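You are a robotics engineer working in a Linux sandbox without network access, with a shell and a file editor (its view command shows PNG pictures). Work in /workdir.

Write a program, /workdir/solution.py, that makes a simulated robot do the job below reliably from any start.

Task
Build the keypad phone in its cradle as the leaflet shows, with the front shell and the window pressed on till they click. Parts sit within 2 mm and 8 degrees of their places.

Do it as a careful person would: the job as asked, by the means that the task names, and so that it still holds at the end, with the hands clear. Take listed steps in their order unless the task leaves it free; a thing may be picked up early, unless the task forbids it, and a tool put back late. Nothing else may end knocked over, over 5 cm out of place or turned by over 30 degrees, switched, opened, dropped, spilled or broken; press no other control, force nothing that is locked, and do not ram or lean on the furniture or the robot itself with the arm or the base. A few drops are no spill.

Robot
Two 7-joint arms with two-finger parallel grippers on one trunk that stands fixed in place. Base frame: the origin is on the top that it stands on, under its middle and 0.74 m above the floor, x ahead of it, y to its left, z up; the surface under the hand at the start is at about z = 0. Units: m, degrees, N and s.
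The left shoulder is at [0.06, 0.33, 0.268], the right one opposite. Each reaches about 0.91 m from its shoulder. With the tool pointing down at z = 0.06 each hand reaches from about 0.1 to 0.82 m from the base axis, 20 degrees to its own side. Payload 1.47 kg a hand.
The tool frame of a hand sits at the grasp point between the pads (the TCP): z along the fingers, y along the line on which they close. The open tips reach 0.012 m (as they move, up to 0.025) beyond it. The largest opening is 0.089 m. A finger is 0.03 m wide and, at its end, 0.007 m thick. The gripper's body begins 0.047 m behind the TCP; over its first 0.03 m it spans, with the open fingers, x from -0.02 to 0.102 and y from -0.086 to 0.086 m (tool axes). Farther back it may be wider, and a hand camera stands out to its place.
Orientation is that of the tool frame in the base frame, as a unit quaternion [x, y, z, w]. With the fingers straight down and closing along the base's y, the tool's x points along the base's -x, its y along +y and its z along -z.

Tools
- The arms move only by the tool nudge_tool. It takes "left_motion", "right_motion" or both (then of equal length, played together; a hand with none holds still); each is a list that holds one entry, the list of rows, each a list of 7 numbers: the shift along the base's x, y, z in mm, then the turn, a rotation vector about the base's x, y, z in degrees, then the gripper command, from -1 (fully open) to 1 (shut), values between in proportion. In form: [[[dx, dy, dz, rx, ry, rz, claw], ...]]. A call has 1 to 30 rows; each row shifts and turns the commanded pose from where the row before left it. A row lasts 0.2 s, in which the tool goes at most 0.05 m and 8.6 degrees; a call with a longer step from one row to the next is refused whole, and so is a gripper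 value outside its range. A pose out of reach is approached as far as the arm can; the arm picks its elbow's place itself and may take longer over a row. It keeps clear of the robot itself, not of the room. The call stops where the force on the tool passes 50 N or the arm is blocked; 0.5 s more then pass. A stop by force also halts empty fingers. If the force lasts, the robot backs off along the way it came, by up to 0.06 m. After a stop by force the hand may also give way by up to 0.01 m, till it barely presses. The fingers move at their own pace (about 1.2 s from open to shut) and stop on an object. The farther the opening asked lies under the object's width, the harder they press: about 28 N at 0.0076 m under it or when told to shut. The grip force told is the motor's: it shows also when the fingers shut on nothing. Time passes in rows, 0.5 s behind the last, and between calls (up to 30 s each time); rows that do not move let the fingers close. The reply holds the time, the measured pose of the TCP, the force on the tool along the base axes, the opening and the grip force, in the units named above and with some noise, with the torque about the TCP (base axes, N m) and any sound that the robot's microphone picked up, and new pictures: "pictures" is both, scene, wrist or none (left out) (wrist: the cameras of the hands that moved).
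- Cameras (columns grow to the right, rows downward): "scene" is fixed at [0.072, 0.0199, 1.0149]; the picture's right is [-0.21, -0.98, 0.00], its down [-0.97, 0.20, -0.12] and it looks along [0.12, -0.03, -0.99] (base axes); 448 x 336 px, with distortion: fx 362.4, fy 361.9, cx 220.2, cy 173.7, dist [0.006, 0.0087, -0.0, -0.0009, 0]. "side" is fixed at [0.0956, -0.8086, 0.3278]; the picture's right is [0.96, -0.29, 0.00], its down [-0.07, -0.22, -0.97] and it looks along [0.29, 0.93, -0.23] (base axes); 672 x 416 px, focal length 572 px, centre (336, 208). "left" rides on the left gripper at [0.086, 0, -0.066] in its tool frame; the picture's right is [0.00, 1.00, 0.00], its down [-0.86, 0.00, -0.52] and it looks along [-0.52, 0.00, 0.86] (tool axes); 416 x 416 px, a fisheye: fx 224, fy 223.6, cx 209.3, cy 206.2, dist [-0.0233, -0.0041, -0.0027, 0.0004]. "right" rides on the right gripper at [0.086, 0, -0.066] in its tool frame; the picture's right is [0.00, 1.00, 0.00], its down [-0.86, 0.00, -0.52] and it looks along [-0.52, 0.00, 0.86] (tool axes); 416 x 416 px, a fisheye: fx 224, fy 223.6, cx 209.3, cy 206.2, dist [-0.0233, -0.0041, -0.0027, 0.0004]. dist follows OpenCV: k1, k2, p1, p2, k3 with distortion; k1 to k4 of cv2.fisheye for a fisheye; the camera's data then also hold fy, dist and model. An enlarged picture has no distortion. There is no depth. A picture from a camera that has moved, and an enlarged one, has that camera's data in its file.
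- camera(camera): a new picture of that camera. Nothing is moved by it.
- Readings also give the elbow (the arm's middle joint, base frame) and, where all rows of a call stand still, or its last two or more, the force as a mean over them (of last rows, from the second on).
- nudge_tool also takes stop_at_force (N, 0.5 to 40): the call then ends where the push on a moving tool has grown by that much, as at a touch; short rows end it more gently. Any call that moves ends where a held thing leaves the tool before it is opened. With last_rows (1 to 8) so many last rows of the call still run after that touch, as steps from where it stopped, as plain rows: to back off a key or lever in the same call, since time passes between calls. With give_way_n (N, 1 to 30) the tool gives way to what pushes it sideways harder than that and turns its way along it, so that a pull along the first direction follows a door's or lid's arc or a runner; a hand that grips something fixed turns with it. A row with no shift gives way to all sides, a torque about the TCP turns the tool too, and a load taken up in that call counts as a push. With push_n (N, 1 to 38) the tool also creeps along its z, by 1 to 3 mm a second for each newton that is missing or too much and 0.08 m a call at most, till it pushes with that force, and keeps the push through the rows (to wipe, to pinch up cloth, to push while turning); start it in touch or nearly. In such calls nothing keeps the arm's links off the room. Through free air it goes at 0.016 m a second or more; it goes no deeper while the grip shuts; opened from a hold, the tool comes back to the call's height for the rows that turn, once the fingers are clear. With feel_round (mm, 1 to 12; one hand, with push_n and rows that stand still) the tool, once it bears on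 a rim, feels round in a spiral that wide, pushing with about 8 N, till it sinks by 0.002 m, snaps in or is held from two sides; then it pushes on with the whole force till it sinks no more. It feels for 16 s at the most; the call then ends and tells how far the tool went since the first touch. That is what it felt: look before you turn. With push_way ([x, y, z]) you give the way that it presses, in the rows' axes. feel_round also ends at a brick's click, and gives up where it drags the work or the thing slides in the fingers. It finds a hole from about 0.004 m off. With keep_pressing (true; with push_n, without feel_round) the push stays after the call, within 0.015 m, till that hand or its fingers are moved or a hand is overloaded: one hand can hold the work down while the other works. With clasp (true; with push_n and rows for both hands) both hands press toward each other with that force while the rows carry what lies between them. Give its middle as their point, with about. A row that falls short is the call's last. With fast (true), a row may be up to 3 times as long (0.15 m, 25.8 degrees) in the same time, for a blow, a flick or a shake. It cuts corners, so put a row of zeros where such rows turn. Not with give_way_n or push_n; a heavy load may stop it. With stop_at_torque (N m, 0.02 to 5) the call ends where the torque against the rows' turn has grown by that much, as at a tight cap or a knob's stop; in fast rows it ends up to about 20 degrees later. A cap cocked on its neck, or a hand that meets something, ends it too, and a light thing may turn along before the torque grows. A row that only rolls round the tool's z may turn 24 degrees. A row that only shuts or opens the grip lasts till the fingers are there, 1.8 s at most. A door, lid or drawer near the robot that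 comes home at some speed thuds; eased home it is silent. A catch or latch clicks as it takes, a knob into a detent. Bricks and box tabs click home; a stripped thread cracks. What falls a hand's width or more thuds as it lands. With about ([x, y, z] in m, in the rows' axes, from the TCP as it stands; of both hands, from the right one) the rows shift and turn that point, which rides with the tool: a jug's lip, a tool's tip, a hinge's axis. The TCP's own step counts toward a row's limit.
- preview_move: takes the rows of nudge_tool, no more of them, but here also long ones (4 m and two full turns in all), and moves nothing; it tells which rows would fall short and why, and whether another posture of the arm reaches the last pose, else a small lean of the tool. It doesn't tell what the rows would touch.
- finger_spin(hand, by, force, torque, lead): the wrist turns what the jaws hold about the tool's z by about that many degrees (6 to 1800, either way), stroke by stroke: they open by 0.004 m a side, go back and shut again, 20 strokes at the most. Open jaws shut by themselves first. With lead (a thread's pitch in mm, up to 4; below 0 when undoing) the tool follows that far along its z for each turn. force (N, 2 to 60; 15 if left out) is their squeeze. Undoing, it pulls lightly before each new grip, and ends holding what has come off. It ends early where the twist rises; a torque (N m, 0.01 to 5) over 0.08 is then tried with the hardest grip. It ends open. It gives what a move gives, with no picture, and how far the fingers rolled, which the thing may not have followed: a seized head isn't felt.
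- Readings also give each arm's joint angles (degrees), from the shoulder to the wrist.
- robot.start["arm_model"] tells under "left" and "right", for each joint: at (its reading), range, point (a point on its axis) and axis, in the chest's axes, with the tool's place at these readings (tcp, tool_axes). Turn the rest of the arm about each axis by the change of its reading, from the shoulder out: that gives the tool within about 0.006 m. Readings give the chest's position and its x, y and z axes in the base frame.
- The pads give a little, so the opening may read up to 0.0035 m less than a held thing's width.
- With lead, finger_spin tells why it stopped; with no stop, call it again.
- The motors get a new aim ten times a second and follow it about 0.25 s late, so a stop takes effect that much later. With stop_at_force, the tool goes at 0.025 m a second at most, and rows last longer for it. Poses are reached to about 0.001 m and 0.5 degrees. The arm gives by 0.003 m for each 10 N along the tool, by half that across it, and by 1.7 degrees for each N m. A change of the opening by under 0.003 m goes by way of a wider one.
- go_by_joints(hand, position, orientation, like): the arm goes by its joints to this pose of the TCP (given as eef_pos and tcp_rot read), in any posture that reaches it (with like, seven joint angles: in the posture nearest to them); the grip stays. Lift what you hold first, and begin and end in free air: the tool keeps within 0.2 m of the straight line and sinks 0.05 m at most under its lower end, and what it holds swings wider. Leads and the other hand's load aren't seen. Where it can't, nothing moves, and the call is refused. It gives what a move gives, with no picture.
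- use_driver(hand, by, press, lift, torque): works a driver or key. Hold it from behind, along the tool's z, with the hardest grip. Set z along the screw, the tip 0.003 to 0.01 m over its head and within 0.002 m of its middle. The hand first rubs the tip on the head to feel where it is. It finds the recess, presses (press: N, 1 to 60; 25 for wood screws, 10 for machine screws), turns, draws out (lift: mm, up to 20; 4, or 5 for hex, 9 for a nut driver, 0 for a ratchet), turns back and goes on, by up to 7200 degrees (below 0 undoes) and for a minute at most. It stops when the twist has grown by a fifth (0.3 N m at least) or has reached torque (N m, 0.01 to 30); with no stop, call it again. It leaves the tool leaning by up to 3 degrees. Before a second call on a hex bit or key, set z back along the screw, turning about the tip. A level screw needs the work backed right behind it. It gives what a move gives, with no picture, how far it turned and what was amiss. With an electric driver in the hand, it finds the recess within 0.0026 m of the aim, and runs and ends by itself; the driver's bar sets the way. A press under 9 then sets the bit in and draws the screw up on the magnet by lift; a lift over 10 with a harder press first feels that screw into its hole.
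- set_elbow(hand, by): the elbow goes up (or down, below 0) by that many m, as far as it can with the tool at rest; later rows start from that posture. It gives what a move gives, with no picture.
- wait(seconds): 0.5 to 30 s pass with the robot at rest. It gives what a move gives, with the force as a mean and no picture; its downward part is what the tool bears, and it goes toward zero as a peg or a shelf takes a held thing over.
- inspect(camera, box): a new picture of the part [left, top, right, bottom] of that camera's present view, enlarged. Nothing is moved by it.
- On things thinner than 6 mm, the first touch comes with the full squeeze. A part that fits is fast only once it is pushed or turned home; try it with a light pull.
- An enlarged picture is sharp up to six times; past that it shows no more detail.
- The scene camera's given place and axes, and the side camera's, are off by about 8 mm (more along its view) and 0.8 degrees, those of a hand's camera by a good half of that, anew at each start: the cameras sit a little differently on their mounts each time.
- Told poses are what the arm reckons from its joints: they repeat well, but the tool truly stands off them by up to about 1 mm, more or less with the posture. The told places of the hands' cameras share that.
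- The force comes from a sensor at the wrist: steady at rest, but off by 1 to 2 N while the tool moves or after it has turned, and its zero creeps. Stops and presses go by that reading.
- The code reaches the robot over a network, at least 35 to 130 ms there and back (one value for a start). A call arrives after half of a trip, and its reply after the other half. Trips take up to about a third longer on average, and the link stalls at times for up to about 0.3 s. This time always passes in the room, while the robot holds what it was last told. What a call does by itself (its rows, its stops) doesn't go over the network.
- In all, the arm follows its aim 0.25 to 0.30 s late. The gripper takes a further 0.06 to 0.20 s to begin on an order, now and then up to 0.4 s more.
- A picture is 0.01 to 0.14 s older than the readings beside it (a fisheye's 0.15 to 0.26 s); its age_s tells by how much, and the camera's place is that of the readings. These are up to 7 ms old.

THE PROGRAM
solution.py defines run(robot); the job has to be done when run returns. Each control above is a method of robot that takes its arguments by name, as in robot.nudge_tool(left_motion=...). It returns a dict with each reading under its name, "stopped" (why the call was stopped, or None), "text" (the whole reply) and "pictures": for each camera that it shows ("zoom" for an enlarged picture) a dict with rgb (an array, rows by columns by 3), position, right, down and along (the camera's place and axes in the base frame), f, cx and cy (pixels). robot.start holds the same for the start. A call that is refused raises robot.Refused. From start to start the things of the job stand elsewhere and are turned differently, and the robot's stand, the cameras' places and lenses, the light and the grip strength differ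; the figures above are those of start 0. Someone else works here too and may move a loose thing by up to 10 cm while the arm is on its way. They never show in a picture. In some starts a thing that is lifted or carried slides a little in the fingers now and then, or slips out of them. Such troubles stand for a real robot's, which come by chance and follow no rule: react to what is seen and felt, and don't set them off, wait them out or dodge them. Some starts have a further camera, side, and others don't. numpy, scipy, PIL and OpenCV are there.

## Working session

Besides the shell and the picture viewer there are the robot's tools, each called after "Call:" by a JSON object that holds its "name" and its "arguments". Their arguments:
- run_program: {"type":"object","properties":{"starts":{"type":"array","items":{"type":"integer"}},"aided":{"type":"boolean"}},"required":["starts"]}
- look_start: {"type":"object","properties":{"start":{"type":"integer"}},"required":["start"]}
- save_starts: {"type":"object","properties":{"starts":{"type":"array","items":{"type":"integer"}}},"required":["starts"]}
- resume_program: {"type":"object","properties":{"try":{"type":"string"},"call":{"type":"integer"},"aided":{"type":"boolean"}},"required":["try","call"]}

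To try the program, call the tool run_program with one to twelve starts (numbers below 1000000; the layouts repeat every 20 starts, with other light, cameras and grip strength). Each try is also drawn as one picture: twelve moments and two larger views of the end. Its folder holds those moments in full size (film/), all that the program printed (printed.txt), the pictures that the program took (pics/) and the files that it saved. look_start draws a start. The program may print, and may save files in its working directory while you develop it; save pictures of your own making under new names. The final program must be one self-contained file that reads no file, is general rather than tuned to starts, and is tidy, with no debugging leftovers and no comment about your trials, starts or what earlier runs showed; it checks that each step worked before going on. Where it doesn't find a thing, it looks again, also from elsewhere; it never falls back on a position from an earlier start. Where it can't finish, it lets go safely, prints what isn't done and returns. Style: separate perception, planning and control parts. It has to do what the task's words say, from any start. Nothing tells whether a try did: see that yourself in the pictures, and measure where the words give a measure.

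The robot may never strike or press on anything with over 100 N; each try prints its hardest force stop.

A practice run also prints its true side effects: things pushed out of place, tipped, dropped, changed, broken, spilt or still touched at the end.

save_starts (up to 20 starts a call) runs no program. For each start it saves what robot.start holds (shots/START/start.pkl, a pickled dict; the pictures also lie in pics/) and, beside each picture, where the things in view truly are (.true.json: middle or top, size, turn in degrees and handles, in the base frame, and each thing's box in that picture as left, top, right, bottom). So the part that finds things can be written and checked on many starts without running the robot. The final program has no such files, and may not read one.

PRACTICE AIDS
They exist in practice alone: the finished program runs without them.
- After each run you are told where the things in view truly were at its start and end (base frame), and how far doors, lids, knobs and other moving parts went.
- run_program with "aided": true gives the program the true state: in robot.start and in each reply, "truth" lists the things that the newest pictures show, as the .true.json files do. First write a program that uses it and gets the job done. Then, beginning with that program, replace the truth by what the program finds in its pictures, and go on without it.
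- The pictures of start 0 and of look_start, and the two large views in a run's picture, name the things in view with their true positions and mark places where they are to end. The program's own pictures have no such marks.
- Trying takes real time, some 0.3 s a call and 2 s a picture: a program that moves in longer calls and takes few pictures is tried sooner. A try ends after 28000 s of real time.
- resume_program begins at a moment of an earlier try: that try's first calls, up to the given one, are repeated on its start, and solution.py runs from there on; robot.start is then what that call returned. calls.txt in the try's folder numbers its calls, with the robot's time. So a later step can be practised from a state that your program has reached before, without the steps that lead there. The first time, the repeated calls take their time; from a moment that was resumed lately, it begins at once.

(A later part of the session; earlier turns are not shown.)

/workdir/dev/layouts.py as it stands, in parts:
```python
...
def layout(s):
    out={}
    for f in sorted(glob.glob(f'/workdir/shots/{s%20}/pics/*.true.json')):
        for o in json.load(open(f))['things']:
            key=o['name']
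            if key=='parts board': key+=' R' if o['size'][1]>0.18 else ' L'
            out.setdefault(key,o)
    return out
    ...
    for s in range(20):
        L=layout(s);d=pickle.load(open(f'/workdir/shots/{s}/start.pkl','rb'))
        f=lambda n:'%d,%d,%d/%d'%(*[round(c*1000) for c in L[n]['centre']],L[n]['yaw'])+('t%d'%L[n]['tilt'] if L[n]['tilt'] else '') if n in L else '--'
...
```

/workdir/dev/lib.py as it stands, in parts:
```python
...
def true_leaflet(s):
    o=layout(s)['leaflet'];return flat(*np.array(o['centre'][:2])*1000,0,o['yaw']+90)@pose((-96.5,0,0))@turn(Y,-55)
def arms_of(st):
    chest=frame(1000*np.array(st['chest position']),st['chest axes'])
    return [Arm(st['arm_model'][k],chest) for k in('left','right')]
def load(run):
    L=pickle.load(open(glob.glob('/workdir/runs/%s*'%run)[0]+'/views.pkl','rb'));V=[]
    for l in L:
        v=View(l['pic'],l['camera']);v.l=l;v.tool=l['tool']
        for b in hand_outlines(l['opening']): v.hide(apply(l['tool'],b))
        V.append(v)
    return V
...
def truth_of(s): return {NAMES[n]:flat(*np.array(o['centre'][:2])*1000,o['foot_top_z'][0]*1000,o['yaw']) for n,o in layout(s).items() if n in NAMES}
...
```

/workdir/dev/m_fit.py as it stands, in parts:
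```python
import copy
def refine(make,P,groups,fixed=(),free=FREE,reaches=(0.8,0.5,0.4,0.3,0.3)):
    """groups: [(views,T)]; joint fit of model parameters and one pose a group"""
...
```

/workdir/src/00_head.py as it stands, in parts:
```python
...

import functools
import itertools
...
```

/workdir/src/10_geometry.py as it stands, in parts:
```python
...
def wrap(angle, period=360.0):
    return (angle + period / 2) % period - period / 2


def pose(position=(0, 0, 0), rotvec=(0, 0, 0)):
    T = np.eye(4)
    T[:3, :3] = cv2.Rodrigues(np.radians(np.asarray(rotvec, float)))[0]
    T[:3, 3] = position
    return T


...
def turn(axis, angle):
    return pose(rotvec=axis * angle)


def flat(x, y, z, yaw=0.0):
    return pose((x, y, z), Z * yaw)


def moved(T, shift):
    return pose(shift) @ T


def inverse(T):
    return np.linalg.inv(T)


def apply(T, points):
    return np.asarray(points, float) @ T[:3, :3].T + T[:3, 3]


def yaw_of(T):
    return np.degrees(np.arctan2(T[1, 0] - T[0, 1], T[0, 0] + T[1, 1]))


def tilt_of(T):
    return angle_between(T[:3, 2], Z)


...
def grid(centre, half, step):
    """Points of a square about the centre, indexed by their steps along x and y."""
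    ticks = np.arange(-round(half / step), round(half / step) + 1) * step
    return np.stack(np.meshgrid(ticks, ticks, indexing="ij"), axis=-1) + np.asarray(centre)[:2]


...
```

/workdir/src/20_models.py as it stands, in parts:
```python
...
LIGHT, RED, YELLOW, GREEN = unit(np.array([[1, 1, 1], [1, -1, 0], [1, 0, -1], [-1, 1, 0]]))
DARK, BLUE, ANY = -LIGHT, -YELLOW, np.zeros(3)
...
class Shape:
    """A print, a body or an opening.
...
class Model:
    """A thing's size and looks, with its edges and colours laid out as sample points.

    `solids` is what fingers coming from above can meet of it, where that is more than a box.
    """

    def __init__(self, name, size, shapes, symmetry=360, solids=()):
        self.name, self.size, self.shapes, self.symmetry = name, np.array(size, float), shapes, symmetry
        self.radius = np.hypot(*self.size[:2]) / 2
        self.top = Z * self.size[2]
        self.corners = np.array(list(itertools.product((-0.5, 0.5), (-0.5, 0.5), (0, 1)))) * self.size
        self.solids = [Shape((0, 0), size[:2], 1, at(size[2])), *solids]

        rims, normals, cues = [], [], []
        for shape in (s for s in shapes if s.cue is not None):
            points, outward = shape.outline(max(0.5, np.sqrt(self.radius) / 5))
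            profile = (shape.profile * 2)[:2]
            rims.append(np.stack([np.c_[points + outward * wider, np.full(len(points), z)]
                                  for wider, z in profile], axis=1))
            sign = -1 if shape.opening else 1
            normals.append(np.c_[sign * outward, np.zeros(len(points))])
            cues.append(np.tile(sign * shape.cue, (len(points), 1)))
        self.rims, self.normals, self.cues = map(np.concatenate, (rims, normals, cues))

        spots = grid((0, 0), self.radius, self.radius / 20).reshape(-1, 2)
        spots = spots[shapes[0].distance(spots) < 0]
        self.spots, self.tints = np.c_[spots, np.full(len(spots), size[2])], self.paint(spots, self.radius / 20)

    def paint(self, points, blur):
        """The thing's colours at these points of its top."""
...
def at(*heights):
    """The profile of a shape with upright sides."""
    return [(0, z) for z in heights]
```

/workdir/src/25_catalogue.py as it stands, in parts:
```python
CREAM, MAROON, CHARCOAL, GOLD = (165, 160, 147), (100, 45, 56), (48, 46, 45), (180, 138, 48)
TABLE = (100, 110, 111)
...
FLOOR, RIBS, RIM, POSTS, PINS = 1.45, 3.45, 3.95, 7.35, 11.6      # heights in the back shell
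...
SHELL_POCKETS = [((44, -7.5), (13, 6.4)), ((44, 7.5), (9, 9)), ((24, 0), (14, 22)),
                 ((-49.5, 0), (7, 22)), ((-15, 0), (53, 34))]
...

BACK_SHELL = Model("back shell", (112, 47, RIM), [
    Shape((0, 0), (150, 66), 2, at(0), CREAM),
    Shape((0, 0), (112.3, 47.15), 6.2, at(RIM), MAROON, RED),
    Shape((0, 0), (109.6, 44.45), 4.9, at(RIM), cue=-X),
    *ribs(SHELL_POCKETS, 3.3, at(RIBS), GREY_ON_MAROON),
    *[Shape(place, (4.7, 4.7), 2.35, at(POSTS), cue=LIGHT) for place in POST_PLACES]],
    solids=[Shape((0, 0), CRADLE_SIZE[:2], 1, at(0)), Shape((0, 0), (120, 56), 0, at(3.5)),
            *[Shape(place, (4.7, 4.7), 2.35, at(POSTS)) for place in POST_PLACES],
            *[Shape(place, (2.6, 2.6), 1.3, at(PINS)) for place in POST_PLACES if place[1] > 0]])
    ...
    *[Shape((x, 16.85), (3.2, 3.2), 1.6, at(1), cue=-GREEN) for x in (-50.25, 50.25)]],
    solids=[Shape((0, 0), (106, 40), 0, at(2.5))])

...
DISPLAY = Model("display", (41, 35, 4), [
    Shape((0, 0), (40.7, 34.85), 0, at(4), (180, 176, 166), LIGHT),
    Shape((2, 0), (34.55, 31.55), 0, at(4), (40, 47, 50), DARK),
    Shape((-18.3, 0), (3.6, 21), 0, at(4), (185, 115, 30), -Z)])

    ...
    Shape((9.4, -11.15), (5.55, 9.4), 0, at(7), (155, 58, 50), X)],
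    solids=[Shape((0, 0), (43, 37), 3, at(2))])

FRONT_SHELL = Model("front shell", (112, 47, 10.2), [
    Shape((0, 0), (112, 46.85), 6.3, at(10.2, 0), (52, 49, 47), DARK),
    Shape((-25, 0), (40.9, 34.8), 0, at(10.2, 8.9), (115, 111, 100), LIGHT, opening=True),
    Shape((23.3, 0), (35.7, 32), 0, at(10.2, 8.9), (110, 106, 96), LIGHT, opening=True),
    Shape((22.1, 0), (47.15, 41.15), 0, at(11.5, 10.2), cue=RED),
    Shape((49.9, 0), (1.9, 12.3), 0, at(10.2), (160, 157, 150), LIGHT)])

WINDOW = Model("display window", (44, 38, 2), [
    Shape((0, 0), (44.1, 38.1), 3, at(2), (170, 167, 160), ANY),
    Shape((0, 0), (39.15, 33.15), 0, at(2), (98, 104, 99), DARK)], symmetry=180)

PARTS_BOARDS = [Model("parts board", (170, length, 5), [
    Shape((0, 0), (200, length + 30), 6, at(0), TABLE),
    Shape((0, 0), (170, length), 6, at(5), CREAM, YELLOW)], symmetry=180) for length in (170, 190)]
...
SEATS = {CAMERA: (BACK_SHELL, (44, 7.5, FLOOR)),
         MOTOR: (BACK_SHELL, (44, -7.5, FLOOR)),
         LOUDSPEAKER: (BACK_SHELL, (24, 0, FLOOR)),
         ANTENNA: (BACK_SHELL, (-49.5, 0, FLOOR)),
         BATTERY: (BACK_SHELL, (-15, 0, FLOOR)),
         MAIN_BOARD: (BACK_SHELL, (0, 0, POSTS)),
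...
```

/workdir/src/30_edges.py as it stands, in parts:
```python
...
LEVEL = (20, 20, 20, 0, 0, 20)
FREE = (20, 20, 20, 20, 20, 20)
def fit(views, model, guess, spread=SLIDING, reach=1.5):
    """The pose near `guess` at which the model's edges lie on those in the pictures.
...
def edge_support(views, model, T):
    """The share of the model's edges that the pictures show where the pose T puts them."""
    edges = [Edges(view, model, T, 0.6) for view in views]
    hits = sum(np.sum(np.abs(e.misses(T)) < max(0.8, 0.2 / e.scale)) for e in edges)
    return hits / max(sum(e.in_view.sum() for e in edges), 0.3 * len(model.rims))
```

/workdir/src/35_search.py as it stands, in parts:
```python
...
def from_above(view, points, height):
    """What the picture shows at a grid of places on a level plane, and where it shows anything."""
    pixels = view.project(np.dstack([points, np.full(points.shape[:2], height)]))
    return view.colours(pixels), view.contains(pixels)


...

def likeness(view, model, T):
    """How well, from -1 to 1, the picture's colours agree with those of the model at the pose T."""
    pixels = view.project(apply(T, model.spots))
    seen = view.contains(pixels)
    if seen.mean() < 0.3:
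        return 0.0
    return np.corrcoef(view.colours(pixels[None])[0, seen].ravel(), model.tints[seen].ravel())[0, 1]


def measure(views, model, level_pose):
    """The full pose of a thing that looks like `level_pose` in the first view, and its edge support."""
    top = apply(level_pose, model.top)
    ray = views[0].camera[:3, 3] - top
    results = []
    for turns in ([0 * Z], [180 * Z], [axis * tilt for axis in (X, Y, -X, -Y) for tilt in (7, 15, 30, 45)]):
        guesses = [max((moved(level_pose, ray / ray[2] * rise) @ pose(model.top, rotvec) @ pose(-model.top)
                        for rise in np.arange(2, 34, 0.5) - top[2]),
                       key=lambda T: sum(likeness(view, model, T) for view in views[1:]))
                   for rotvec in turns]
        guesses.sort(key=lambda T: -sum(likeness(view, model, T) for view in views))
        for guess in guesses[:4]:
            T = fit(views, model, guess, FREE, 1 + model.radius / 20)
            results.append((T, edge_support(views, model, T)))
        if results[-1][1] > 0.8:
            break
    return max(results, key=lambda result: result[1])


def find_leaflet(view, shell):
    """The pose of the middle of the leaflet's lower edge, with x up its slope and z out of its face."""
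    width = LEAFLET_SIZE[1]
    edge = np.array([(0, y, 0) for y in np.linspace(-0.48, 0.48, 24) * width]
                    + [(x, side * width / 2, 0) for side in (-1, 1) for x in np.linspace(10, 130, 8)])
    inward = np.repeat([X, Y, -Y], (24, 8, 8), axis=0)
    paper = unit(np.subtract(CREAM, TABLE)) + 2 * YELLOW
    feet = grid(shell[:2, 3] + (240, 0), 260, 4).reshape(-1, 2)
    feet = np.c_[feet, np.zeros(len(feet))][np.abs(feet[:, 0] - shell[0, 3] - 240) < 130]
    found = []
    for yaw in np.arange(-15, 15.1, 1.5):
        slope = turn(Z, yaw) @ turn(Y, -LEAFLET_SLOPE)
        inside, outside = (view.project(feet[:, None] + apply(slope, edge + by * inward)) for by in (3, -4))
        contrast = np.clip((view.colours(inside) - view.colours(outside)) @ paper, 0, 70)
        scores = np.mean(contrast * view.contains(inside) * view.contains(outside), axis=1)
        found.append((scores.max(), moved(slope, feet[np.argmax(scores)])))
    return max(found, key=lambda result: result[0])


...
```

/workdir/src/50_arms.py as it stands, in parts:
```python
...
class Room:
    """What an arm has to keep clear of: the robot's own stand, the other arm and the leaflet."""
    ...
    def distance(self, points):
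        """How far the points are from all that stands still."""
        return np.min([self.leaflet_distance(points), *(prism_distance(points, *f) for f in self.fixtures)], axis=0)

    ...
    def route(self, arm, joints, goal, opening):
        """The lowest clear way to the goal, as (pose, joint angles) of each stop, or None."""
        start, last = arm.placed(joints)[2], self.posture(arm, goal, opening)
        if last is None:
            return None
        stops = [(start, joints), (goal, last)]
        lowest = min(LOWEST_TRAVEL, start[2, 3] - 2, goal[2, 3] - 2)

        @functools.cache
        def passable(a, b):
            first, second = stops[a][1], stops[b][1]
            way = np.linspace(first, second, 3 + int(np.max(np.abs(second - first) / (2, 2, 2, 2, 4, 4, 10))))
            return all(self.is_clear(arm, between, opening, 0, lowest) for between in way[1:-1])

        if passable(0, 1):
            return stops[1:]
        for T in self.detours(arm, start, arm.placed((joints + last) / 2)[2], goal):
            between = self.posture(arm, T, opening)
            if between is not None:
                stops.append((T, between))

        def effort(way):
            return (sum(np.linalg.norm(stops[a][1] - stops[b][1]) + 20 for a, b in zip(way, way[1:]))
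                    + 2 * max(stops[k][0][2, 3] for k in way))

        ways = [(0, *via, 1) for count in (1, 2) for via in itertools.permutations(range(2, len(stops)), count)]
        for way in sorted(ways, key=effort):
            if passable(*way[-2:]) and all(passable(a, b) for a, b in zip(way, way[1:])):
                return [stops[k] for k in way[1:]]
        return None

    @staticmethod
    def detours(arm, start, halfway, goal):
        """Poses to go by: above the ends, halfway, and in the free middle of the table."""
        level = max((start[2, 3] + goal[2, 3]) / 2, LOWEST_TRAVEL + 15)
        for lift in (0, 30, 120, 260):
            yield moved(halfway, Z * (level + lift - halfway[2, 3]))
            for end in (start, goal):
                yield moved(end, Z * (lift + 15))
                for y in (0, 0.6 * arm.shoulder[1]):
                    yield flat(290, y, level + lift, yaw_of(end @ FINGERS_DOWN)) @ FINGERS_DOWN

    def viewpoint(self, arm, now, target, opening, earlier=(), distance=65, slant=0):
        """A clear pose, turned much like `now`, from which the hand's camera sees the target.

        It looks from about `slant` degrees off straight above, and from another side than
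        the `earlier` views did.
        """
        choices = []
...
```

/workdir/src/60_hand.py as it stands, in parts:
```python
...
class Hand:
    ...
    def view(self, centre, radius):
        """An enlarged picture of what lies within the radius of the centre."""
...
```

```bash
cd /workdir && cat > dev/ed.py <<'E'
def sub(f,a,b):
    import glob
    f=glob.glob('/workdir/src/%s*'%f)[0]
    s=open(f).read();assert s.count(a)==1,(f,a,s.count(a));open(f,'w').write(s.replace(a,b))
def between(f,a,b,new):
    import glob
    f=glob.glob('/workdir/src/%s*'%f)[0]
    s=open(f).read();i=s.index(a);j=s.index(b,i) if b else len(s);open(f,'w').write(s[:i]+new+s[j:])
E
python3 - <<'E'
exec(open('/workdir/dev/ed.py').read())
between('35','@functools.cache','def likeness','''@functools.cache
def templates(model, step):
    """(yaw, pattern, mask) for each way in which the model may be turned."""
    outline = model.shapes[0]
    places = grid((0, 0), np.hypot(*outline.size) / 2, step)
    result = []
    for yaw in np.arange(0, model.symmetry, 12 if model.radius < 15 else 6):
        points = places @ turn(Z, yaw)[:2, :2]
        mask = outline.distance(points) < 0
        colours = model.paint(points, 2 * step)
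        result.append((yaw, np.float32((colours - colours[mask].mean()) * mask[..., None]), np.float32(mask)))
    return result


def search(view, model, centre, half, count=1):
    """The level poses within `half` of the centre that look most like the model, as (likeness, pose)."""
    step = max(0.45 if half < 30 else 0.75, model.radius / 24)
    patterns = templates(model, step)
    border = len(patterns[0][2]) // 2
    points = grid(centre, half + border * step, step)
    image, seen = from_above(view, points, centre[2] + model.size[2])
    image[~seen] = image.mean()
    total, squares = image.sum(axis=2), np.square(image).sum(axis=2)
    scores = []
    for _, pattern, mask in patterns:
        variance = (cv2.matchTemplate(squares, mask, cv2.TM_CCORR)
                    - cv2.matchTemplate(total, mask, cv2.TM_CCORR) ** 2 / (3 * mask.sum()))
        contrast = np.linalg.norm(pattern)
        scores.append(cv2.matchTemplate(image, pattern / contrast, cv2.TM_CCORR)
                      / np.sqrt(np.maximum(variance, (0.55 * contrast) ** 2)))
    turns, points = np.argmax(scores, axis=0), points[border:-border, border:-border]
    return [(score, flat(*points[peak], centre[2], patterns[turns[peak]][0]))
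            for score, peak in peaks_of(np.max(scores, axis=0), points, model.radius, count)]


def peaks_of(scores, points, apart, count):
    """The highest scores on a grid of points, some way apart from each other, with their indices."""
    for _ in range(count):
        peak = np.unravel_index(np.argmax(scores), scores.shape)
        yield scores[peak], peak
        scores = np.where(np.linalg.norm(points - points[peak], axis=2) < apart, -1, scores)


def sightings(view, model, centre, half):
    """Poses within `half` of the centre at which the view may show the model, as (score from 0 to 1, pose)."""
    found = []
    for score, rough in search(view, model, centre, half, 3):
        if score > 0.4:
            T = fit([view], model, rough, (20, 20, 4, 0, 0, 20), 1 + model.radius / 15)
            found.append(((score + edge_support([view], model, T)) / 2, T))
    return found


def specks(view, centre, half):
    """Places within `half` of the centre where something small stands out from plain ground, as (contrast, place)."""
    points = grid(centre, half, 1.0)
    image, seen = from_above(view, points, centre[2])
    image = cv2.GaussianBlur(image, (0, 0), 1.5)
    steps = [np.round(16 * turn(Z, yaw)[0, :2]).astype(int) for yaw in range(0, 360, 30)]
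    differences = np.sort([np.linalg.norm(image - np.roll(image, step, (0, 1)), axis=2) for step in steps], axis=0)
    contrast = cv2.blur(differences[1], (3, 3)) * cv2.erode(np.uint8(seen), np.ones((33, 33)), borderValue=0)
    return [(score, flat(*points[peak], 0)) for score, peak in peaks_of(contrast, points, 16, 8) if score > 12]


def two_toned(view):
    """The view with all that has the table's hue made plain, and all else made cream."""
    hue = view.rgb / (view.rgb.sum(axis=2, keepdims=True) + 1)
    warmth = hue @ YELLOW
    table = np.median(hue[warmth <= np.percentile(warmth, 40)], axis=0)
    result = copy.copy(view)
    result.rgb = np.float32(np.where(np.linalg.norm(hue - table, axis=2, keepdims=True) < 0.018, TABLE, CREAM))
    return result


''')
sub('00','import functools','import copy\nimport functools')
sub('25','at(RIM), cue=-X)','at(RIM), cue=-RED)')
between('25','FRONT_SHELL = ','WINDOW = ','''FRONT_SHELL = Model("front shell", (112, 47, 10.2), [
    Shape((0, 0), (128, 63), 14, at(0), (125, 125, 118)),
    Shape((0, 0), (112, 46.85), 6.3, at(10.2, 0), (52, 49, 47), DARK),
    Shape((-25, 0), (40.9, 34.8), 0, at(10.2, 8.9), (95, 92, 84), ANY, opening=True),
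    Shape((23.3, 0), (35.7, 32), 0, at(10.2, 8.9), (92, 89, 82), ANY, opening=True),
    Shape((22.1, 0), (47.15, 41.15), 0, at(11.5, 10.2), cue=RED),
    Shape((49.9, 0), (1.9, 12.3), 0, at(10.2), (160, 157, 150), LIGHT)],
    solids=[Shape((0, 0), (112, 47), 6, at(10.2)), Shape((22.1, 0), (47.2, 41.2), 0, at(11.5))])

''')
sub('20','self.solids = [Shape((0, 0), size[:2], 1, at(size[2])), *solids]','self.solids = solids or [Shape((0, 0), size[:2], 1, at(size[2]))]')
sub('20','where that is more than a box','where that is not just a box')
sub('25','solids=[Shape((0, 0), (106, 40), 0, at(2.5))]','solids=[Shape((0, 0), (106, 42), 0, at(1)), Shape((0, 0), (106, 40), 0, at(2.5))]')
sub('25','solids=[Shape((0, 0), (43, 37), 3, at(2))]','solids=[Shape((0, 0), (43, 37), 3, at(2)), Shape((0, 0), (39, 33), 2, at(7))]')
sub('25','''Shape((0, 0), (120, 56), 0, at(3.5)),
''','''Shape((0, 0), (112, 47), 6, at(FLOOR)),
            *walls((0, 0), (109.6, 44.4), 5.5, RIM),
            *[wall for centre, size in SHELL_POCKETS for wall in walls(centre, size, 1.65, RIBS)],
''')
sub('25','''BACK_SHELL = Model(''','''def walls(centre, inside, thickness, height):
    """Four straight walls round a rectangle."""
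    outside = np.add(inside, 2 * thickness)
    return [Shape(centre + side * axis * (outside - thickness) / 2, np.where(axis, thickness, outside), 0, at(height))
            for axis in np.eye(2) for side in (-1, 1)]


BACK_SHELL = Model(''')
E
cat > /tmp/a.py <<'E'
exec(open('/workdir/dev/lib.py').read())
from multiprocessing import Pool
cv2.setNumThreads(1)
def one(a):
    run,s=a;V=load(run);tr=truth_of(s);out=[run]
    R=Room(arms_of(pickle.load(open(f'/workdir/shots/{s}/start.pkl','rb'))));R.leaflet=true_leaflet(s)
    for o in layout(s).values():
        if o['name']=='parts board' and o['size'][0]==0.17 and o['size'][1] in(0.17,0.19): tr[PARTS_BOARDS[o['size'][1]>0.18]]=flat(*np.array(o['centre'][:2])*1000,0,o['yaw'])
    tiles=[v for v in V if v.l['radius']==100];k=V.index(tiles[0]);wide=[v for v in V[k-1:] if v.l['radius']==240]
    def what(T):
        c=[o for o in tr if o.solids[0].distance(apply(inverse(tr[o]),T[:3,3]))<4];return min(c,key=lambda o:o.radius).name[:5] if c else ''
    ok=lambda T:R.distance(T[None,:3,3])[0]>2
    for m in[*SEATS,*PARTS_BOARDS]:
        t=time.time();C=[]
        for v in(wide if m.radius>35 else tiles):
            C+=sightings(two_toned(v) if m.radius>80 else v,m,v.l['centre']+(0,0,5*(m.radius<80)),v.l['radius']-10)
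        C=[c for c in C if ok(c[1])]
        d=lambda T:np.linalg.norm(T[:2,3]-tr[m][:2,3]) if m in tr else 99
        good=[c for c in C if d(c[1])<10];bad=sorted([c for c in C if d(c[1])>=10],key=lambda c:-c[0])[:2]
        out.append('%-16s %.1fs good %s bad %s'%(m.name,time.time()-t,np.array([c[0] for c in good]),['%.2f %d,%d %s'%(c[0],*c[1][:2,3],what(c[1])) for c in bad]))
    S=sorted([c for v in tiles for c in specks(v,v.l['centre']+(0,0,5),110) if ok(c[1])],key=lambda c:-c[0])
    out.append(' '.join('%d:%s'%(c[0],what(c[1]) or c[1][:2,3]) for c in S))
    return '\n'.join(out)
for r in Pool(2).map(one,(('013_start40',0),('013_start25',5),('013_start22',2),('013_start38',18))): print(r)
E
python3 /tmp/a.py
```

```text
013_start40
camera module    2.4s good [0.89 0.98] bad ['0.53 405,-33 earpi', '0.51 244,-153 displ']
vibration motor  3.5s good [0.86 0.95] bad ['0.56 211,-244 key m', '0.53 220,-253 key m']
loudspeaker      3.9s good [0.97 0.92] bad ['0.48 217,-249 key m', '0.47 318,314 batte']
antenna block    3.5s good [0.82] bad ['0.52 236,-152 displ', '0.51 172,190 anten']
battery          4.1s good [0.84 0.85] bad ['0.59 229,274 parts', '0.56 302,-234 parts']
main board       1.1s good [0.72] bad ['0.40 295,170 main ', '0.26 162,158 parts']
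earpiece         3.1s good [0.8] bad ['0.54 417,46 camer', '0.54 414,52 camer']
display          4.2s good [0.67 0.91] bad ['0.54 294,-191 displ', '0.47 285,-22 back ']
key mat          4.9s good [0.81 0.8  0.81] bad ['0.51 294,-192 displ', '0.45 225,-173 displ']
front shell      0.9s good [0.79] bad ['0.65 294,19 back ', '0.57 292,204 main ']
display window   2.5s good [0.81] bad ['0.59 227,-167 displ', '0.55 231,-166 displ']
parts board      0.4s good [0.87 0.9 ] bad ['0.73 291,-237 parts', '0.33 275,26 back ']
parts board      0.4s good [0.92 0.71] bad ['0.83 242,223 parts', '0.77 244,218 parts']
109:camer 95:vibra 91:batte 88:louds 88:batte 83:parts 82:key m 81:key m 80:displ 79:louds 76:front 75:earpi 74:parts 64:louds 61:front 59:anten 58:batte 56:batte 56:louds 56:displ 54:displ 54:parts 54:parts 54:main  53:key m 51:key m 50:main  50:main  50:displ 49:front 49:batte 49:key m 46:parts 46:key m 46:key m 45:main  44:parts 44:key m 44:parts 43:front 43:front 43:batte 43:parts 42:parts 42:front 41:front 41:batte 40:main  40:main  40:parts 38:displ 38:front 38:key m 38:displ 37:[333.   -43.28] 34:back  34:back  34:front 34:displ 34:batte 32:back  31:main  31:[127.   324.72] 30:back  30:back  29:back  29:main  28:key m 27:back  26:back  26:back  26:front 26:back  25:back  25:back  25:parts 24:parts 23:parts 23:[59.    5.72] 22:parts 21:[ 56.   -11.28] 21:parts 18:parts 17:parts 16:parts 16:[ 388.   -221.28] 15:[ 49.   -31.28] 15:[55.   21.72] 14:[ 366.   -301.28] 13:parts 12:[47.   36.72] 12:parts 12:[ 388.   -237.28]
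013_start25
camera module    2.4s good [0.97 0.41 0.39 0.96 0.49 0.41] bad ['0.58 156,19 earpi', '0.58 151,17 earpi']
vibration motor  3.6s good [0.81 0.9 ] bad ['0.53 301,176 louds', '0.51 284,-287 key m']
loudspeaker      4.0s good [] bad ['0.47 322,-24 back ', '0.46 369,-121 parts']
antenna block    3.5s good [0.88] bad ['0.53 252,224 anten', '0.51 244,-207 displ']
battery          4.0s good [0.85 0.85] bad ['0.58 364,-243 parts', '0.58 347,-216 parts']
main board       1.0s good [0.66] bad ['0.30 375,13 ', '0.28 197,218 parts']
earpiece         3.0s good [0.83 0.79] bad ['0.57 197,269 camer', '0.54 193,272 camer']
display          4.2s good [0.93 0.91] bad ['0.48 283,-22 back ', '0.44 282,66 back ']
key mat          4.8s good [0.77] bad ['0.53 257,-223 displ', '0.50 257,-222 displ']
front shell      0.9s good [0.79 0.5 ] bad ['0.63 292,18 back ', '0.61 317,287 main ']
display window   2.5s good [0.47] bad ['0.62 257,-222 displ', '0.58 257,-222 displ']
parts board      0.4s good [0.73 0.94] bad ['0.75 325,-236 parts', '0.70 342,-224 parts']
parts board      0.4s good [0.95 0.73] bad ['0.77 268,276 parts', '0.66 280,266 parts']
110:batte 109:camer 103:camer 99:displ 98:louds 92:earpi 89:earpi 81:key m 75:batte 74:vibra 71:anten 70:front 64:main  61:front 59:front 58:front 57:front 56:main  54:displ 53:main  52:front 51:displ 50:displ 50:displ 49:main  49:key m 49:louds 49:displ 48:louds 48:displ 47:displ 46:main  46:displ 45:displ 45:key m 44:front 43:displ 42:parts 42:parts 41:main  40:back  38:[495.   168.69] 38:parts 35:anten 35:batte 35:parts 35:front 34:front 34:front 34:back  33:main  31:back  31:back  31:parts 31:parts 30:parts 30:back  30:parts 30:parts 29:back  28:[127.   324.69] 27:parts 26:parts 26:back  26:back  26:back  25:main  21:parts 20:[507.   179.69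] 16:parts 16:parts 15:parts 14:parts 13:parts 12:[368.   274.69]
013_start22
camera module    2.1s good [0.97 0.95 0.41] bad ['0.51 237,39 earpi', '0.47 219,-93 displ']
vibration motor  3.8s good [0.97 0.97] bad ['0.56 242,-181 key m', '0.52 214,77 anten']
loudspeaker      4.2s good [0.97] bad ['0.47 325,148 back ', '0.46 261,-202 key m']
antenna block    3.6s good [0.83 0.81] bad ['0.48 212,-98 displ', '0.48 215,-96 displ']
battery          4.5s good [0.88 0.54 0.84] bad ['0.53 317,-123 parts', '0.52 331,-154 parts']
main board       1.1s good [0.71] bad ['0.28 349,310 ', '0.27 194,260 parts']
earpiece         3.8s good [0.49 0.93] bad ['0.55 309,233 camer', '0.54 309,228 camer']
display          5.1s good [0.59 0.92 0.88 0.93] bad ['0.52 282,-88 displ', '0.48 286,78 back ']
key mat          5.7s good [0.76] bad ['0.58 221,-113 displ', '0.55 283,-92 displ']
front shell      1.0s good [0.69 0.51] bad ['0.66 294,119 back ', '0.61 294,369 main ']
display window   2.7s good [0.6] bad ['0.71 219,-116 displ', '0.62 220,-115 displ']
parts board      0.4s good [0.79 0.97] bad ['0.76 307,-127 parts', '0.49 248,126 ']
parts board      0.4s good [0.93] bad ['0.78 248,351 parts', '0.67 255,360 parts']
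111:batte 102:vibra 95:louds 94:displ 91:camer 77:vibra 75:batte 72:key m 70:front 69:earpi 69:earpi 67:front 66:front 66:main  64:main  63:main  61:displ 58:camer 58:louds 56:main  50:main  49:front 48:displ 48:displ 47:parts 46:main  46:anten 46:displ 46:anten 46:parts 46:key m 46:front 44:parts 44:front 43:displ 42:displ 42:front 41:parts 41:displ 41:front 41:displ 39:displ 39:front 38:parts 38:parts 37:main  37:parts 36:parts 36:parts 36:back  35:main  35:parts 34:back  34:front 34:displ 34:[334.   57.8] 34:main  33:displ 33:parts 32:parts 31:parts 31:parts 30:key m 30:[ 104.  -279.2] 29:parts 28:back  28:back  28:back  27:[128.  327.8] 27:back  27:parts 27:back  27:parts 26:anten 26:anten 25:parts 25:parts 24:batte 23:[60.   1.8] 22:parts 21:batte 21:parts 20:batte 19:front 19:parts 19:parts 19:[  90.  -269.2] 18:parts 18:[ 56.  -14.2] 17:parts 13:[65.  19.8] 13:batte
013_start38
camera module    2.2s good [0.98 0.5 ] bad ['0.62 422,-2 earpi', '0.56 421,3 earpi']
vibration motor  3.6s good [0.89 0.78 0.94 0.94] bad ['0.58 180,-242 key m', '0.53 199,-254 key m']
loudspeaker      4.2s good [0.97 0.97] bad ['0.50 377,7 batte', '0.48 322,63 back ']
antenna block    3.9s good [] bad ['0.55 373,1 batte', '0.53 371,2 batte']
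battery          4.5s good [0.84 0.85] bad ['0.57 272,-212 parts', '0.53 272,-213 parts']
main board       1.1s good [0.68] bad ['0.42 270,197 main ', '0.30 148,174 parts']
earpiece         3.9s good [0.8  0.55] bad ['0.61 441,200 camer', '0.54 372,-20 batte']
display          5.1s good [0.9] bad ['0.56 252,-172 displ', '0.49 283,-22 back ']
key mat          5.8s good [0.81 0.75] bad ['0.52 253,-175 displ', '0.52 183,-171 displ']
front shell      1.1s good [0.76] bad ['0.65 292,19 back ', '0.56 278,237 main ']
display window   2.7s good [0.86] bad ['0.65 181,-165 displ', '0.51 189,-246 key m']
parts board      0.4s good [0.8  0.96] bad ['0.74 263,-218 parts', '0.37 319,25 back ']
parts board      0.4s good [0.92 0.73] bad ['0.78 233,261 parts', '0.68 221,247 parts']
127:batte 122:batte 106:vibra 92:earpi 90:key m 90:displ 88:front 86:camer 86:front 80:batte 71:earpi 63:louds 59:main  57:main  56:front 55:front 55:parts 54:main  52:key m 51:displ 48:front 47:displ 46:parts 46:main  46:parts 45:key m 45:displ 44:parts 44:back  44:parts 44:parts 43:key m 43:parts 42:key m 42:front 42:parts 42:parts 41:displ 40:front 40:displ 40:parts 39:parts 38:main  38:main  38:batte 38:key m 38:anten 38:key m 38:parts 38:displ 38:louds 37:parts 37:parts 36:main  36:key m 36:main  35:front 35:back  35:back  34:back  33:parts 33:parts 33:back  30:parts 30:back  30:parts 30:parts 29:louds 29:back  27:back  27:[314.   103.86] 26:back  26:parts 20:parts 19:parts 19:parts 19:parts 14:[497.   -94.14]
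```

```bash
cd /workdir && cat >> dev/lib.py <<'E'
import re
BYNAME={m.name:m for m in SEATS}
def pairs(run):
    out=[];last=None
    for l in open(glob.glob('/workdir/runs/%s*'%run)[0]+'/printed.txt'):
        g=re.match(r' *\[view (\d+)',l)
        if g: last=int(g[1])
        g=re.match(r'measured ([a-z ]+) (left|right)',l)
        if g: out.append((BYNAME[g[1]],last-1))
    return out
E
cat > /tmp/m.py <<'E'
exec(open('/workdir/dev/lib.py').read())
from multiprocessing import Pool
cv2.setNumThreads(1)
def one(a):
    run,s=a;V=load(run);tr=truth_of(s);out=[run];rng=np.random.default_rng(s);seen=set()
    for m,k in pairs(run):
        c=V[k].l['centre']
        if m in seen or np.linalg.norm(c[:2]-tr[m][:2,3])>5: continue
        seen.add(m);t=time.time()
        sc,r=search(V[k],m,np.r_[c[:2]+rng.uniform(-3,3,2),5],12)[0]
        T,sup=measure(V[k:k+2],m,r);D=inverse(tr[m])@T
        out.append('%-16s %.1fs ncc %.2f sup %.2f like %.2f %.2f  %s yaw %.1f tilt %.1f'%(m.name,time.time()-t,sc,sup,*[likeness(v,m,T) for v in V[k:k+2]],D[:3,3],wrap(yaw_of(D),m.symmetry),tilt_of(T)))
    return '\n'.join(out)
for r in Pool(2).map(one,(('013_start40',0),('013_start25',5),('013_start22',2),('013_start38',18))): print(r)
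E
python3 /tmp/m.py
```

```text
013_start40
camera module    0.0s ncc 0.81 sup 1.00 like 0.87 0.90  [-0.49  0.27  0.76] yaw -0.3 tilt 1.0
vibration motor  0.1s ncc 0.89 sup 0.99 like 0.96 0.92  [-0.09 -0.63  0.5 ] yaw -0.0 tilt 0.6
loudspeaker      0.3s ncc 0.90 sup 0.74 like 0.97 0.97  [ 0.1  -0.12  0.77] yaw -0.3 tilt 1.5
antenna block    0.1s ncc 0.85 sup 0.88 like 0.97 0.81  [0.8  0.47 0.64] yaw 0.2 tilt 1.8
battery          0.2s ncc 0.80 sup 0.91 like 0.88 0.81  [0.36 0.73 3.69] yaw 0.0 tilt 7.4
main board       0.3s ncc 0.37 sup 0.88 like 0.45 0.57  [ 0.03 -0.44  0.37] yaw 0.0 tilt 0.4
earpiece         0.2s ncc 0.76 sup 0.76 like 0.88 0.95  [-0.57  0.1   0.26] yaw -1.4 tilt 4.4
display          0.4s ncc 0.80 sup 0.71 like 0.97 0.98  [-0.18  0.19  0.03] yaw -0.4 tilt 0.6
key mat          0.5s ncc 0.49 sup 0.77 like 0.70 0.57  [-0.28  0.29  0.23] yaw -0.4 tilt 2.1
front shell      0.6s ncc 0.75 sup 0.82 like 0.71 0.87  [0.14 0.67 0.45] yaw -0.4 tilt 0.3
display window   0.4s ncc 0.53 sup 0.45 like 0.55 0.54  [-0.43 -7.1   0.58] yaw -0.3 tilt 0.4
013_start25
camera module    0.3s ncc 0.92 sup 0.75 like 0.92 0.87  [ 1.38  0.13 -0.09] yaw 0.0 tilt 1.2
vibration motor  0.1s ncc 0.94 sup 0.80 like 0.98 0.89  [0.99 0.11 0.27] yaw -0.1 tilt 1.7
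loudspeaker      0.3s ncc 0.96 sup 0.69 like 0.98 0.75  [-0.   -0.91  4.76] yaw -0.3 tilt 19.1
antenna block    0.1s ncc 0.66 sup 0.97 like 0.73 0.86  [-0.95  0.3   0.45] yaw -0.3 tilt 1.3
battery          0.2s ncc 0.70 sup 0.99 like 0.86 0.84  [0.82 0.25 0.57] yaw -0.3 tilt 0.5
main board       0.6s ncc 0.42 sup 0.54 like 0.49 0.64  [-0.07  0.1   0.66] yaw -0.1 tilt 0.5
earpiece         0.0s ncc 0.83 sup 0.81 like 0.93 0.93  [0.79 0.35 0.87] yaw -0.3 tilt 1.4
display          0.5s ncc 0.81 sup 0.59 like 0.97 0.97  [0.55 0.62 0.39] yaw -0.0 tilt 0.5
key mat          0.2s ncc 0.46 sup 0.85 like 0.58 0.62  [-0.67 -0.53 -0.67] yaw -0.3 tilt 1.0
front shell      0.2s ncc 0.72 sup 0.81 like 0.79 0.61  [-0.15 -0.44  0.53] yaw -0.3 tilt 0.7
display window   0.4s ncc 0.55 sup 0.19 like 0.56 0.43  [ -8.12  -3.72 -10.66] yaw -25.0 tilt 17.1
013_start22
camera module    0.0s ncc 0.85 sup 1.00 like 0.89 0.92  [-0.17  0.3   1.09] yaw 0.0 tilt 0.5
vibration motor  0.0s ncc 0.92 sup 0.82 like 0.95 0.87  [-0.43  0.93  0.44] yaw 0.2 tilt 1.9
loudspeaker      0.3s ncc 0.93 sup 0.60 like 0.90 0.97  [-0.55 -0.39  0.84] yaw -0.8 tilt 2.7
antenna block    0.0s ncc 0.67 sup 0.98 like 0.92 0.87  [-0.16  0.46  0.91] yaw -0.0 tilt 0.4
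battery          0.1s ncc 0.75 sup 0.97 like 0.87 0.89  [0.19 0.31 0.82] yaw -0.1 tilt 0.6
main board       0.1s ncc 0.45 sup 0.85 like 0.49 0.66  [-0.29  0.18  0.89] yaw 0.2 tilt 0.3
earpiece         0.2s ncc 0.79 sup 0.80 like 0.91 0.95  [-0.3   0.08  0.54] yaw -0.5 tilt 2.2
display          0.4s ncc 0.47 sup 0.21 like 0.36 0.52  [5.62 5.5  8.34] yaw 153.2 tilt 29.5
key mat          0.5s ncc 0.47 sup 0.69 like 0.57 0.62  [ 0.61 -0.3  -0.01] yaw -0.2 tilt 1.5
front shell      0.2s ncc 0.65 sup 0.84 like 0.60 0.84  [-0.58  0.1   1.14] yaw -0.4 tilt 0.2
display window   0.4s ncc 0.68 sup 0.69 like 0.84 0.76  [-0.29  0.92  1.04] yaw -0.4 tilt 0.3
013_start38
loudspeaker      0.1s ncc 0.89 sup 0.92 like 0.97 0.97  [-0.   -0.12  0.78] yaw 0.1 tilt 0.8
battery          0.1s ncc 0.78 sup 1.00 like 0.89 0.78  [-0.23 -0.01  0.79] yaw -0.1 tilt 0.5
main board       0.1s ncc 0.45 sup 0.93 like 0.62 0.35  [0.24 0.31 0.31] yaw -0.3 tilt 0.2
display          0.4s ncc 0.78 sup 0.80 like 0.96 0.67  [ 0.1  -0.91  0.37] yaw -0.5 tilt 0.8
key mat          0.5s ncc 0.53 sup 0.69 like 0.68 0.60  [ 0.15 -0.39 -0.01] yaw -0.5 tilt 0.8
front shell      0.2s ncc 0.68 sup 0.84 like 0.59 0.85  [-0.12 -0.69  0.96] yaw -0.5 tilt 0.5
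display window   0.1s ncc 0.74 sup 0.96 like 0.94 0.85  [ 0.35 -0.69  1.03] yaw -0.4 tilt 0.1
```

```bash
cd /workdir && python3 - <<'E'
exec(open('/workdir/dev/ed.py').read())
sub('20','symmetry=360, solids=()):','symmetry=360, solids=(), glossy=False):')
sub('20','''        self.radius = np''','''        self.glossy = glossy
        self.radius = np''')
sub('20','''just a box.
''','''just a box.
    A `glossy` thing may mirror a lamp, so that its colours tell nothing.
''')
sub('25','''    Shape((0, 0), (40.7, 34.85)''','''    Shape((0, 0), (48, 42), 0, at(0), TABLE),
    Shape((0, 0), (40.7, 34.85)''')
sub('25','(185, 115, 30), -Z)])','(185, 115, 30), -Z)], glossy=True)')
sub('25','''    Shape((0, 0), (44.1, 38.1)''','''    Shape((0, 0), (51, 45), 3, at(0), TABLE),
    Shape((0, 0), (44.1, 38.1)''')
sub('25','(98, 104, 99), DARK)], symmetry=180)','(98, 104, 99), ANY)], symmetry=180, glossy=True)')
sub('35','''@functools.cache
def templates''','''def features(image, model):
    """What the model is told by: the colours, or for a glossy one the way in which the edges run."""
    if not model.glossy:
        return image
    along_x, along_y = np.gradient(image, axis=(0, 1))
    slopes = along_x + 1j * along_y
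    ways = np.sum(slopes ** 2, axis=2) / (np.sum(np.abs(slopes) ** 2, axis=2) + 150)
    return np.dstack([ways.real, ways.imag, np.zeros_like(ways.real)]).astype(np.float32)


@functools.cache
def templates''')
sub('35','colours = model.paint(points, 2 * step)','colours = features(model.paint(points, 2 * step), model)')
sub('35','''    image[~seen] = image.mean()
''','''    image = features(image, model)
    image[~seen] = image.mean()
''')
between('35','def measure(','def find_leaflet','''def measure(views, model, level_pose):
    """The full pose of a thing that looks like `level_pose` in the first view, and its edge support."""
    top = apply(level_pose, model.top)
    ray = views[0].camera[:3, 3] - top

    def guess(height, yaw, lean=0 * Z):
        return (moved(level_pose, ray / ray[2] * (height - level_pose[2, 3])) @ turn(Z, yaw)
                @ pose(model.top, lean) @ pose(-model.top))

    def looks(T):
        return np.mean([likeness(view, model, T) for view in views])

    def best_fit(guesses, spread):
        fits = [fit(views, model, T, spread, 1.2 + model.radius / 25) for T in guesses]
        return max(fits, key=lambda T: edge_support(views, model, T) + 0.4 * looks(T))

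    yaws = range(0, model.symmetry, 180)
    level = best_fit([guess(height, yaw) for height in range(0, 30, 3) for yaw in yaws], LEVEL)
    T = fit(views, model, level, FREE, 1)
    if edge_support(views, model, T) < 0.8:
        leaning = [max((guess(height, yaw, axis * tilt) for height in range(28)), key=looks)
                   for yaw in yaws for axis in (X, Y, -X, -Y) for tilt in (7, 15, 30, 45)]
        other = best_fit(sorted(leaning, key=looks)[-5:], FREE)
        if edge_support(views, model, other) > edge_support(views, model, T) + 0.05:
            T = other
    return T, edge_support(views, model, T)


''')
E
python3 /tmp/m.py | grep -v "camera\|anten\|batt\|front"; sed -i 's/for m in\[\*SEATS,\*PARTS_BOARDS\]/for m in[DISPLAY,WINDOW]/; /S=sorted/d; /in S))/d' /tmp/a.py; python3 /tmp/a.py
```

```text
013_start40
vibration motor  0.2s ncc 0.89 sup 0.99 like 0.96 0.92  [-0.09 -0.63  0.5 ] yaw 0.0 tilt 0.6
loudspeaker      0.5s ncc 0.90 sup 0.74 like 0.97 0.97  [ 0.11 -0.12  0.77] yaw -0.3 tilt 1.5
main board       0.9s ncc 0.37 sup 0.88 like 0.45 0.57  [ 0.03 -0.44  0.37] yaw 0.0 tilt 0.4
earpiece         0.4s ncc 0.76 sup 0.75 like 0.88 0.96  [-0.68  0.11  0.29] yaw -1.3 tilt 5.7
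display          1.1s ncc 0.49 sup 0.75 like 0.88 0.85  [-0.19  0.25 -0.03] yaw -0.4 tilt 0.6
key mat          1.1s ncc 0.49 sup 0.77 like 0.70 0.57  [-0.28  0.29  0.23] yaw -0.4 tilt 2.1
display window   0.4s ncc 0.45 sup 0.97 like 0.53 0.59  [-0.38 -0.04  0.62] yaw -0.4 tilt 0.5
013_start25
vibration motor  0.2s ncc 0.94 sup 0.81 like 0.98 0.89  [0.98 0.12 0.23] yaw -0.1 tilt 1.9
loudspeaker      0.5s ncc 0.96 sup 0.68 like 0.98 0.75  [ 0.   -0.92  4.76] yaw -0.3 tilt 19.2
main board       1.3s ncc 0.42 sup 0.53 like 0.49 0.64  [-0.07  0.11  0.66] yaw -0.1 tilt 0.5
earpiece         0.4s ncc 0.83 sup 0.80 like 0.94 0.93  [0.79 0.35 0.87] yaw -0.3 tilt 1.4
display          1.1s ncc 0.53 sup 0.60 like 0.88 0.89  [0.55 0.63 0.39] yaw -0.0 tilt 0.5
key mat          0.7s ncc 0.46 sup 0.85 like 0.58 0.62  [-0.67 -0.53 -0.67] yaw -0.3 tilt 1.0
display window   0.4s ncc 0.48 sup 0.98 like 0.51 0.46  [-0.1  -0.34  0.36] yaw -0.2 tilt 0.4
013_start22
vibration motor  0.2s ncc 0.92 sup 0.82 like 0.95 0.87  [-0.43  0.93  0.44] yaw 0.2 tilt 1.9
loudspeaker      0.5s ncc 0.93 sup 0.59 like 0.89 0.97  [-0.58 -0.39  0.85] yaw -0.8 tilt 3.2
main board       0.7s ncc 0.45 sup 0.85 like 0.49 0.66  [-0.29  0.18  0.9 ] yaw 0.2 tilt 0.3
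earpiece         0.4s ncc 0.79 sup 0.79 like 0.91 0.95  [-0.3   0.08  0.54] yaw -0.5 tilt 2.1
display          1.1s ncc 0.39 sup 0.69 like 0.44 0.88  [0.49 0.38 0.77] yaw -0.4 tilt 0.5
key mat          1.0s ncc 0.47 sup 0.69 like 0.57 0.62  [ 0.61 -0.31 -0.01] yaw -0.2 tilt 1.5
display window   0.6s ncc 0.56 sup 0.72 like 0.65 0.58  [-0.29  0.91  1.04] yaw -0.4 tilt 0.3
013_start38
loudspeaker      0.2s ncc 0.89 sup 0.92 like 0.97 0.97  [-0.01 -0.12  0.78] yaw 0.1 tilt 0.8
main board       0.7s ncc 0.45 sup 0.93 like 0.62 0.35  [0.24 0.3  0.31] yaw -0.3 tilt 0.2
display          1.1s ncc 0.67 sup 0.80 like 0.93 0.62  [ 0.1  -0.91  0.37] yaw -0.5 tilt 0.8
key mat          1.0s ncc 0.53 sup 0.67 like 0.68 0.60  [ 0.12 -0.41  0.04] yaw -0.5 tilt 1.0
display window   0.3s ncc 0.71 sup 0.96 like 0.68 0.59  [ 0.35 -0.69  1.03] yaw -0.4 tilt 0.1
013_start40
display          5.0s good [0.55 0.77] bad ['0.51 348,-229 front', '0.50 348,-229 front']
display window   2.4s good [0.72] bad ['0.58 345,-225 front', '0.57 299,312 batte']
013_start25
display          4.9s good [0.8  0.78] bad ['0.52 313,-204 displ', '0.50 374,-174 front']
display window   2.3s good [0.79] bad ['0.71 255,-219 displ', '0.61 396,-213 front']
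013_start22
display          4.4s good [0.68 0.79 0.72 0.81] bad ['0.52 283,-96 displ', '0.42 218,145 batte']
display window   2.2s good [0.55] bad ['0.73 217,-111 displ', '0.58 217,-110 displ']
013_start38
display          4.4s good [0.82] bad ['0.55 255,-184 displ', '0.49 312,-241 front']
display window   2.2s good [0.8] bad ['0.59 182,-166 displ', '0.58 321,-231 front']
```

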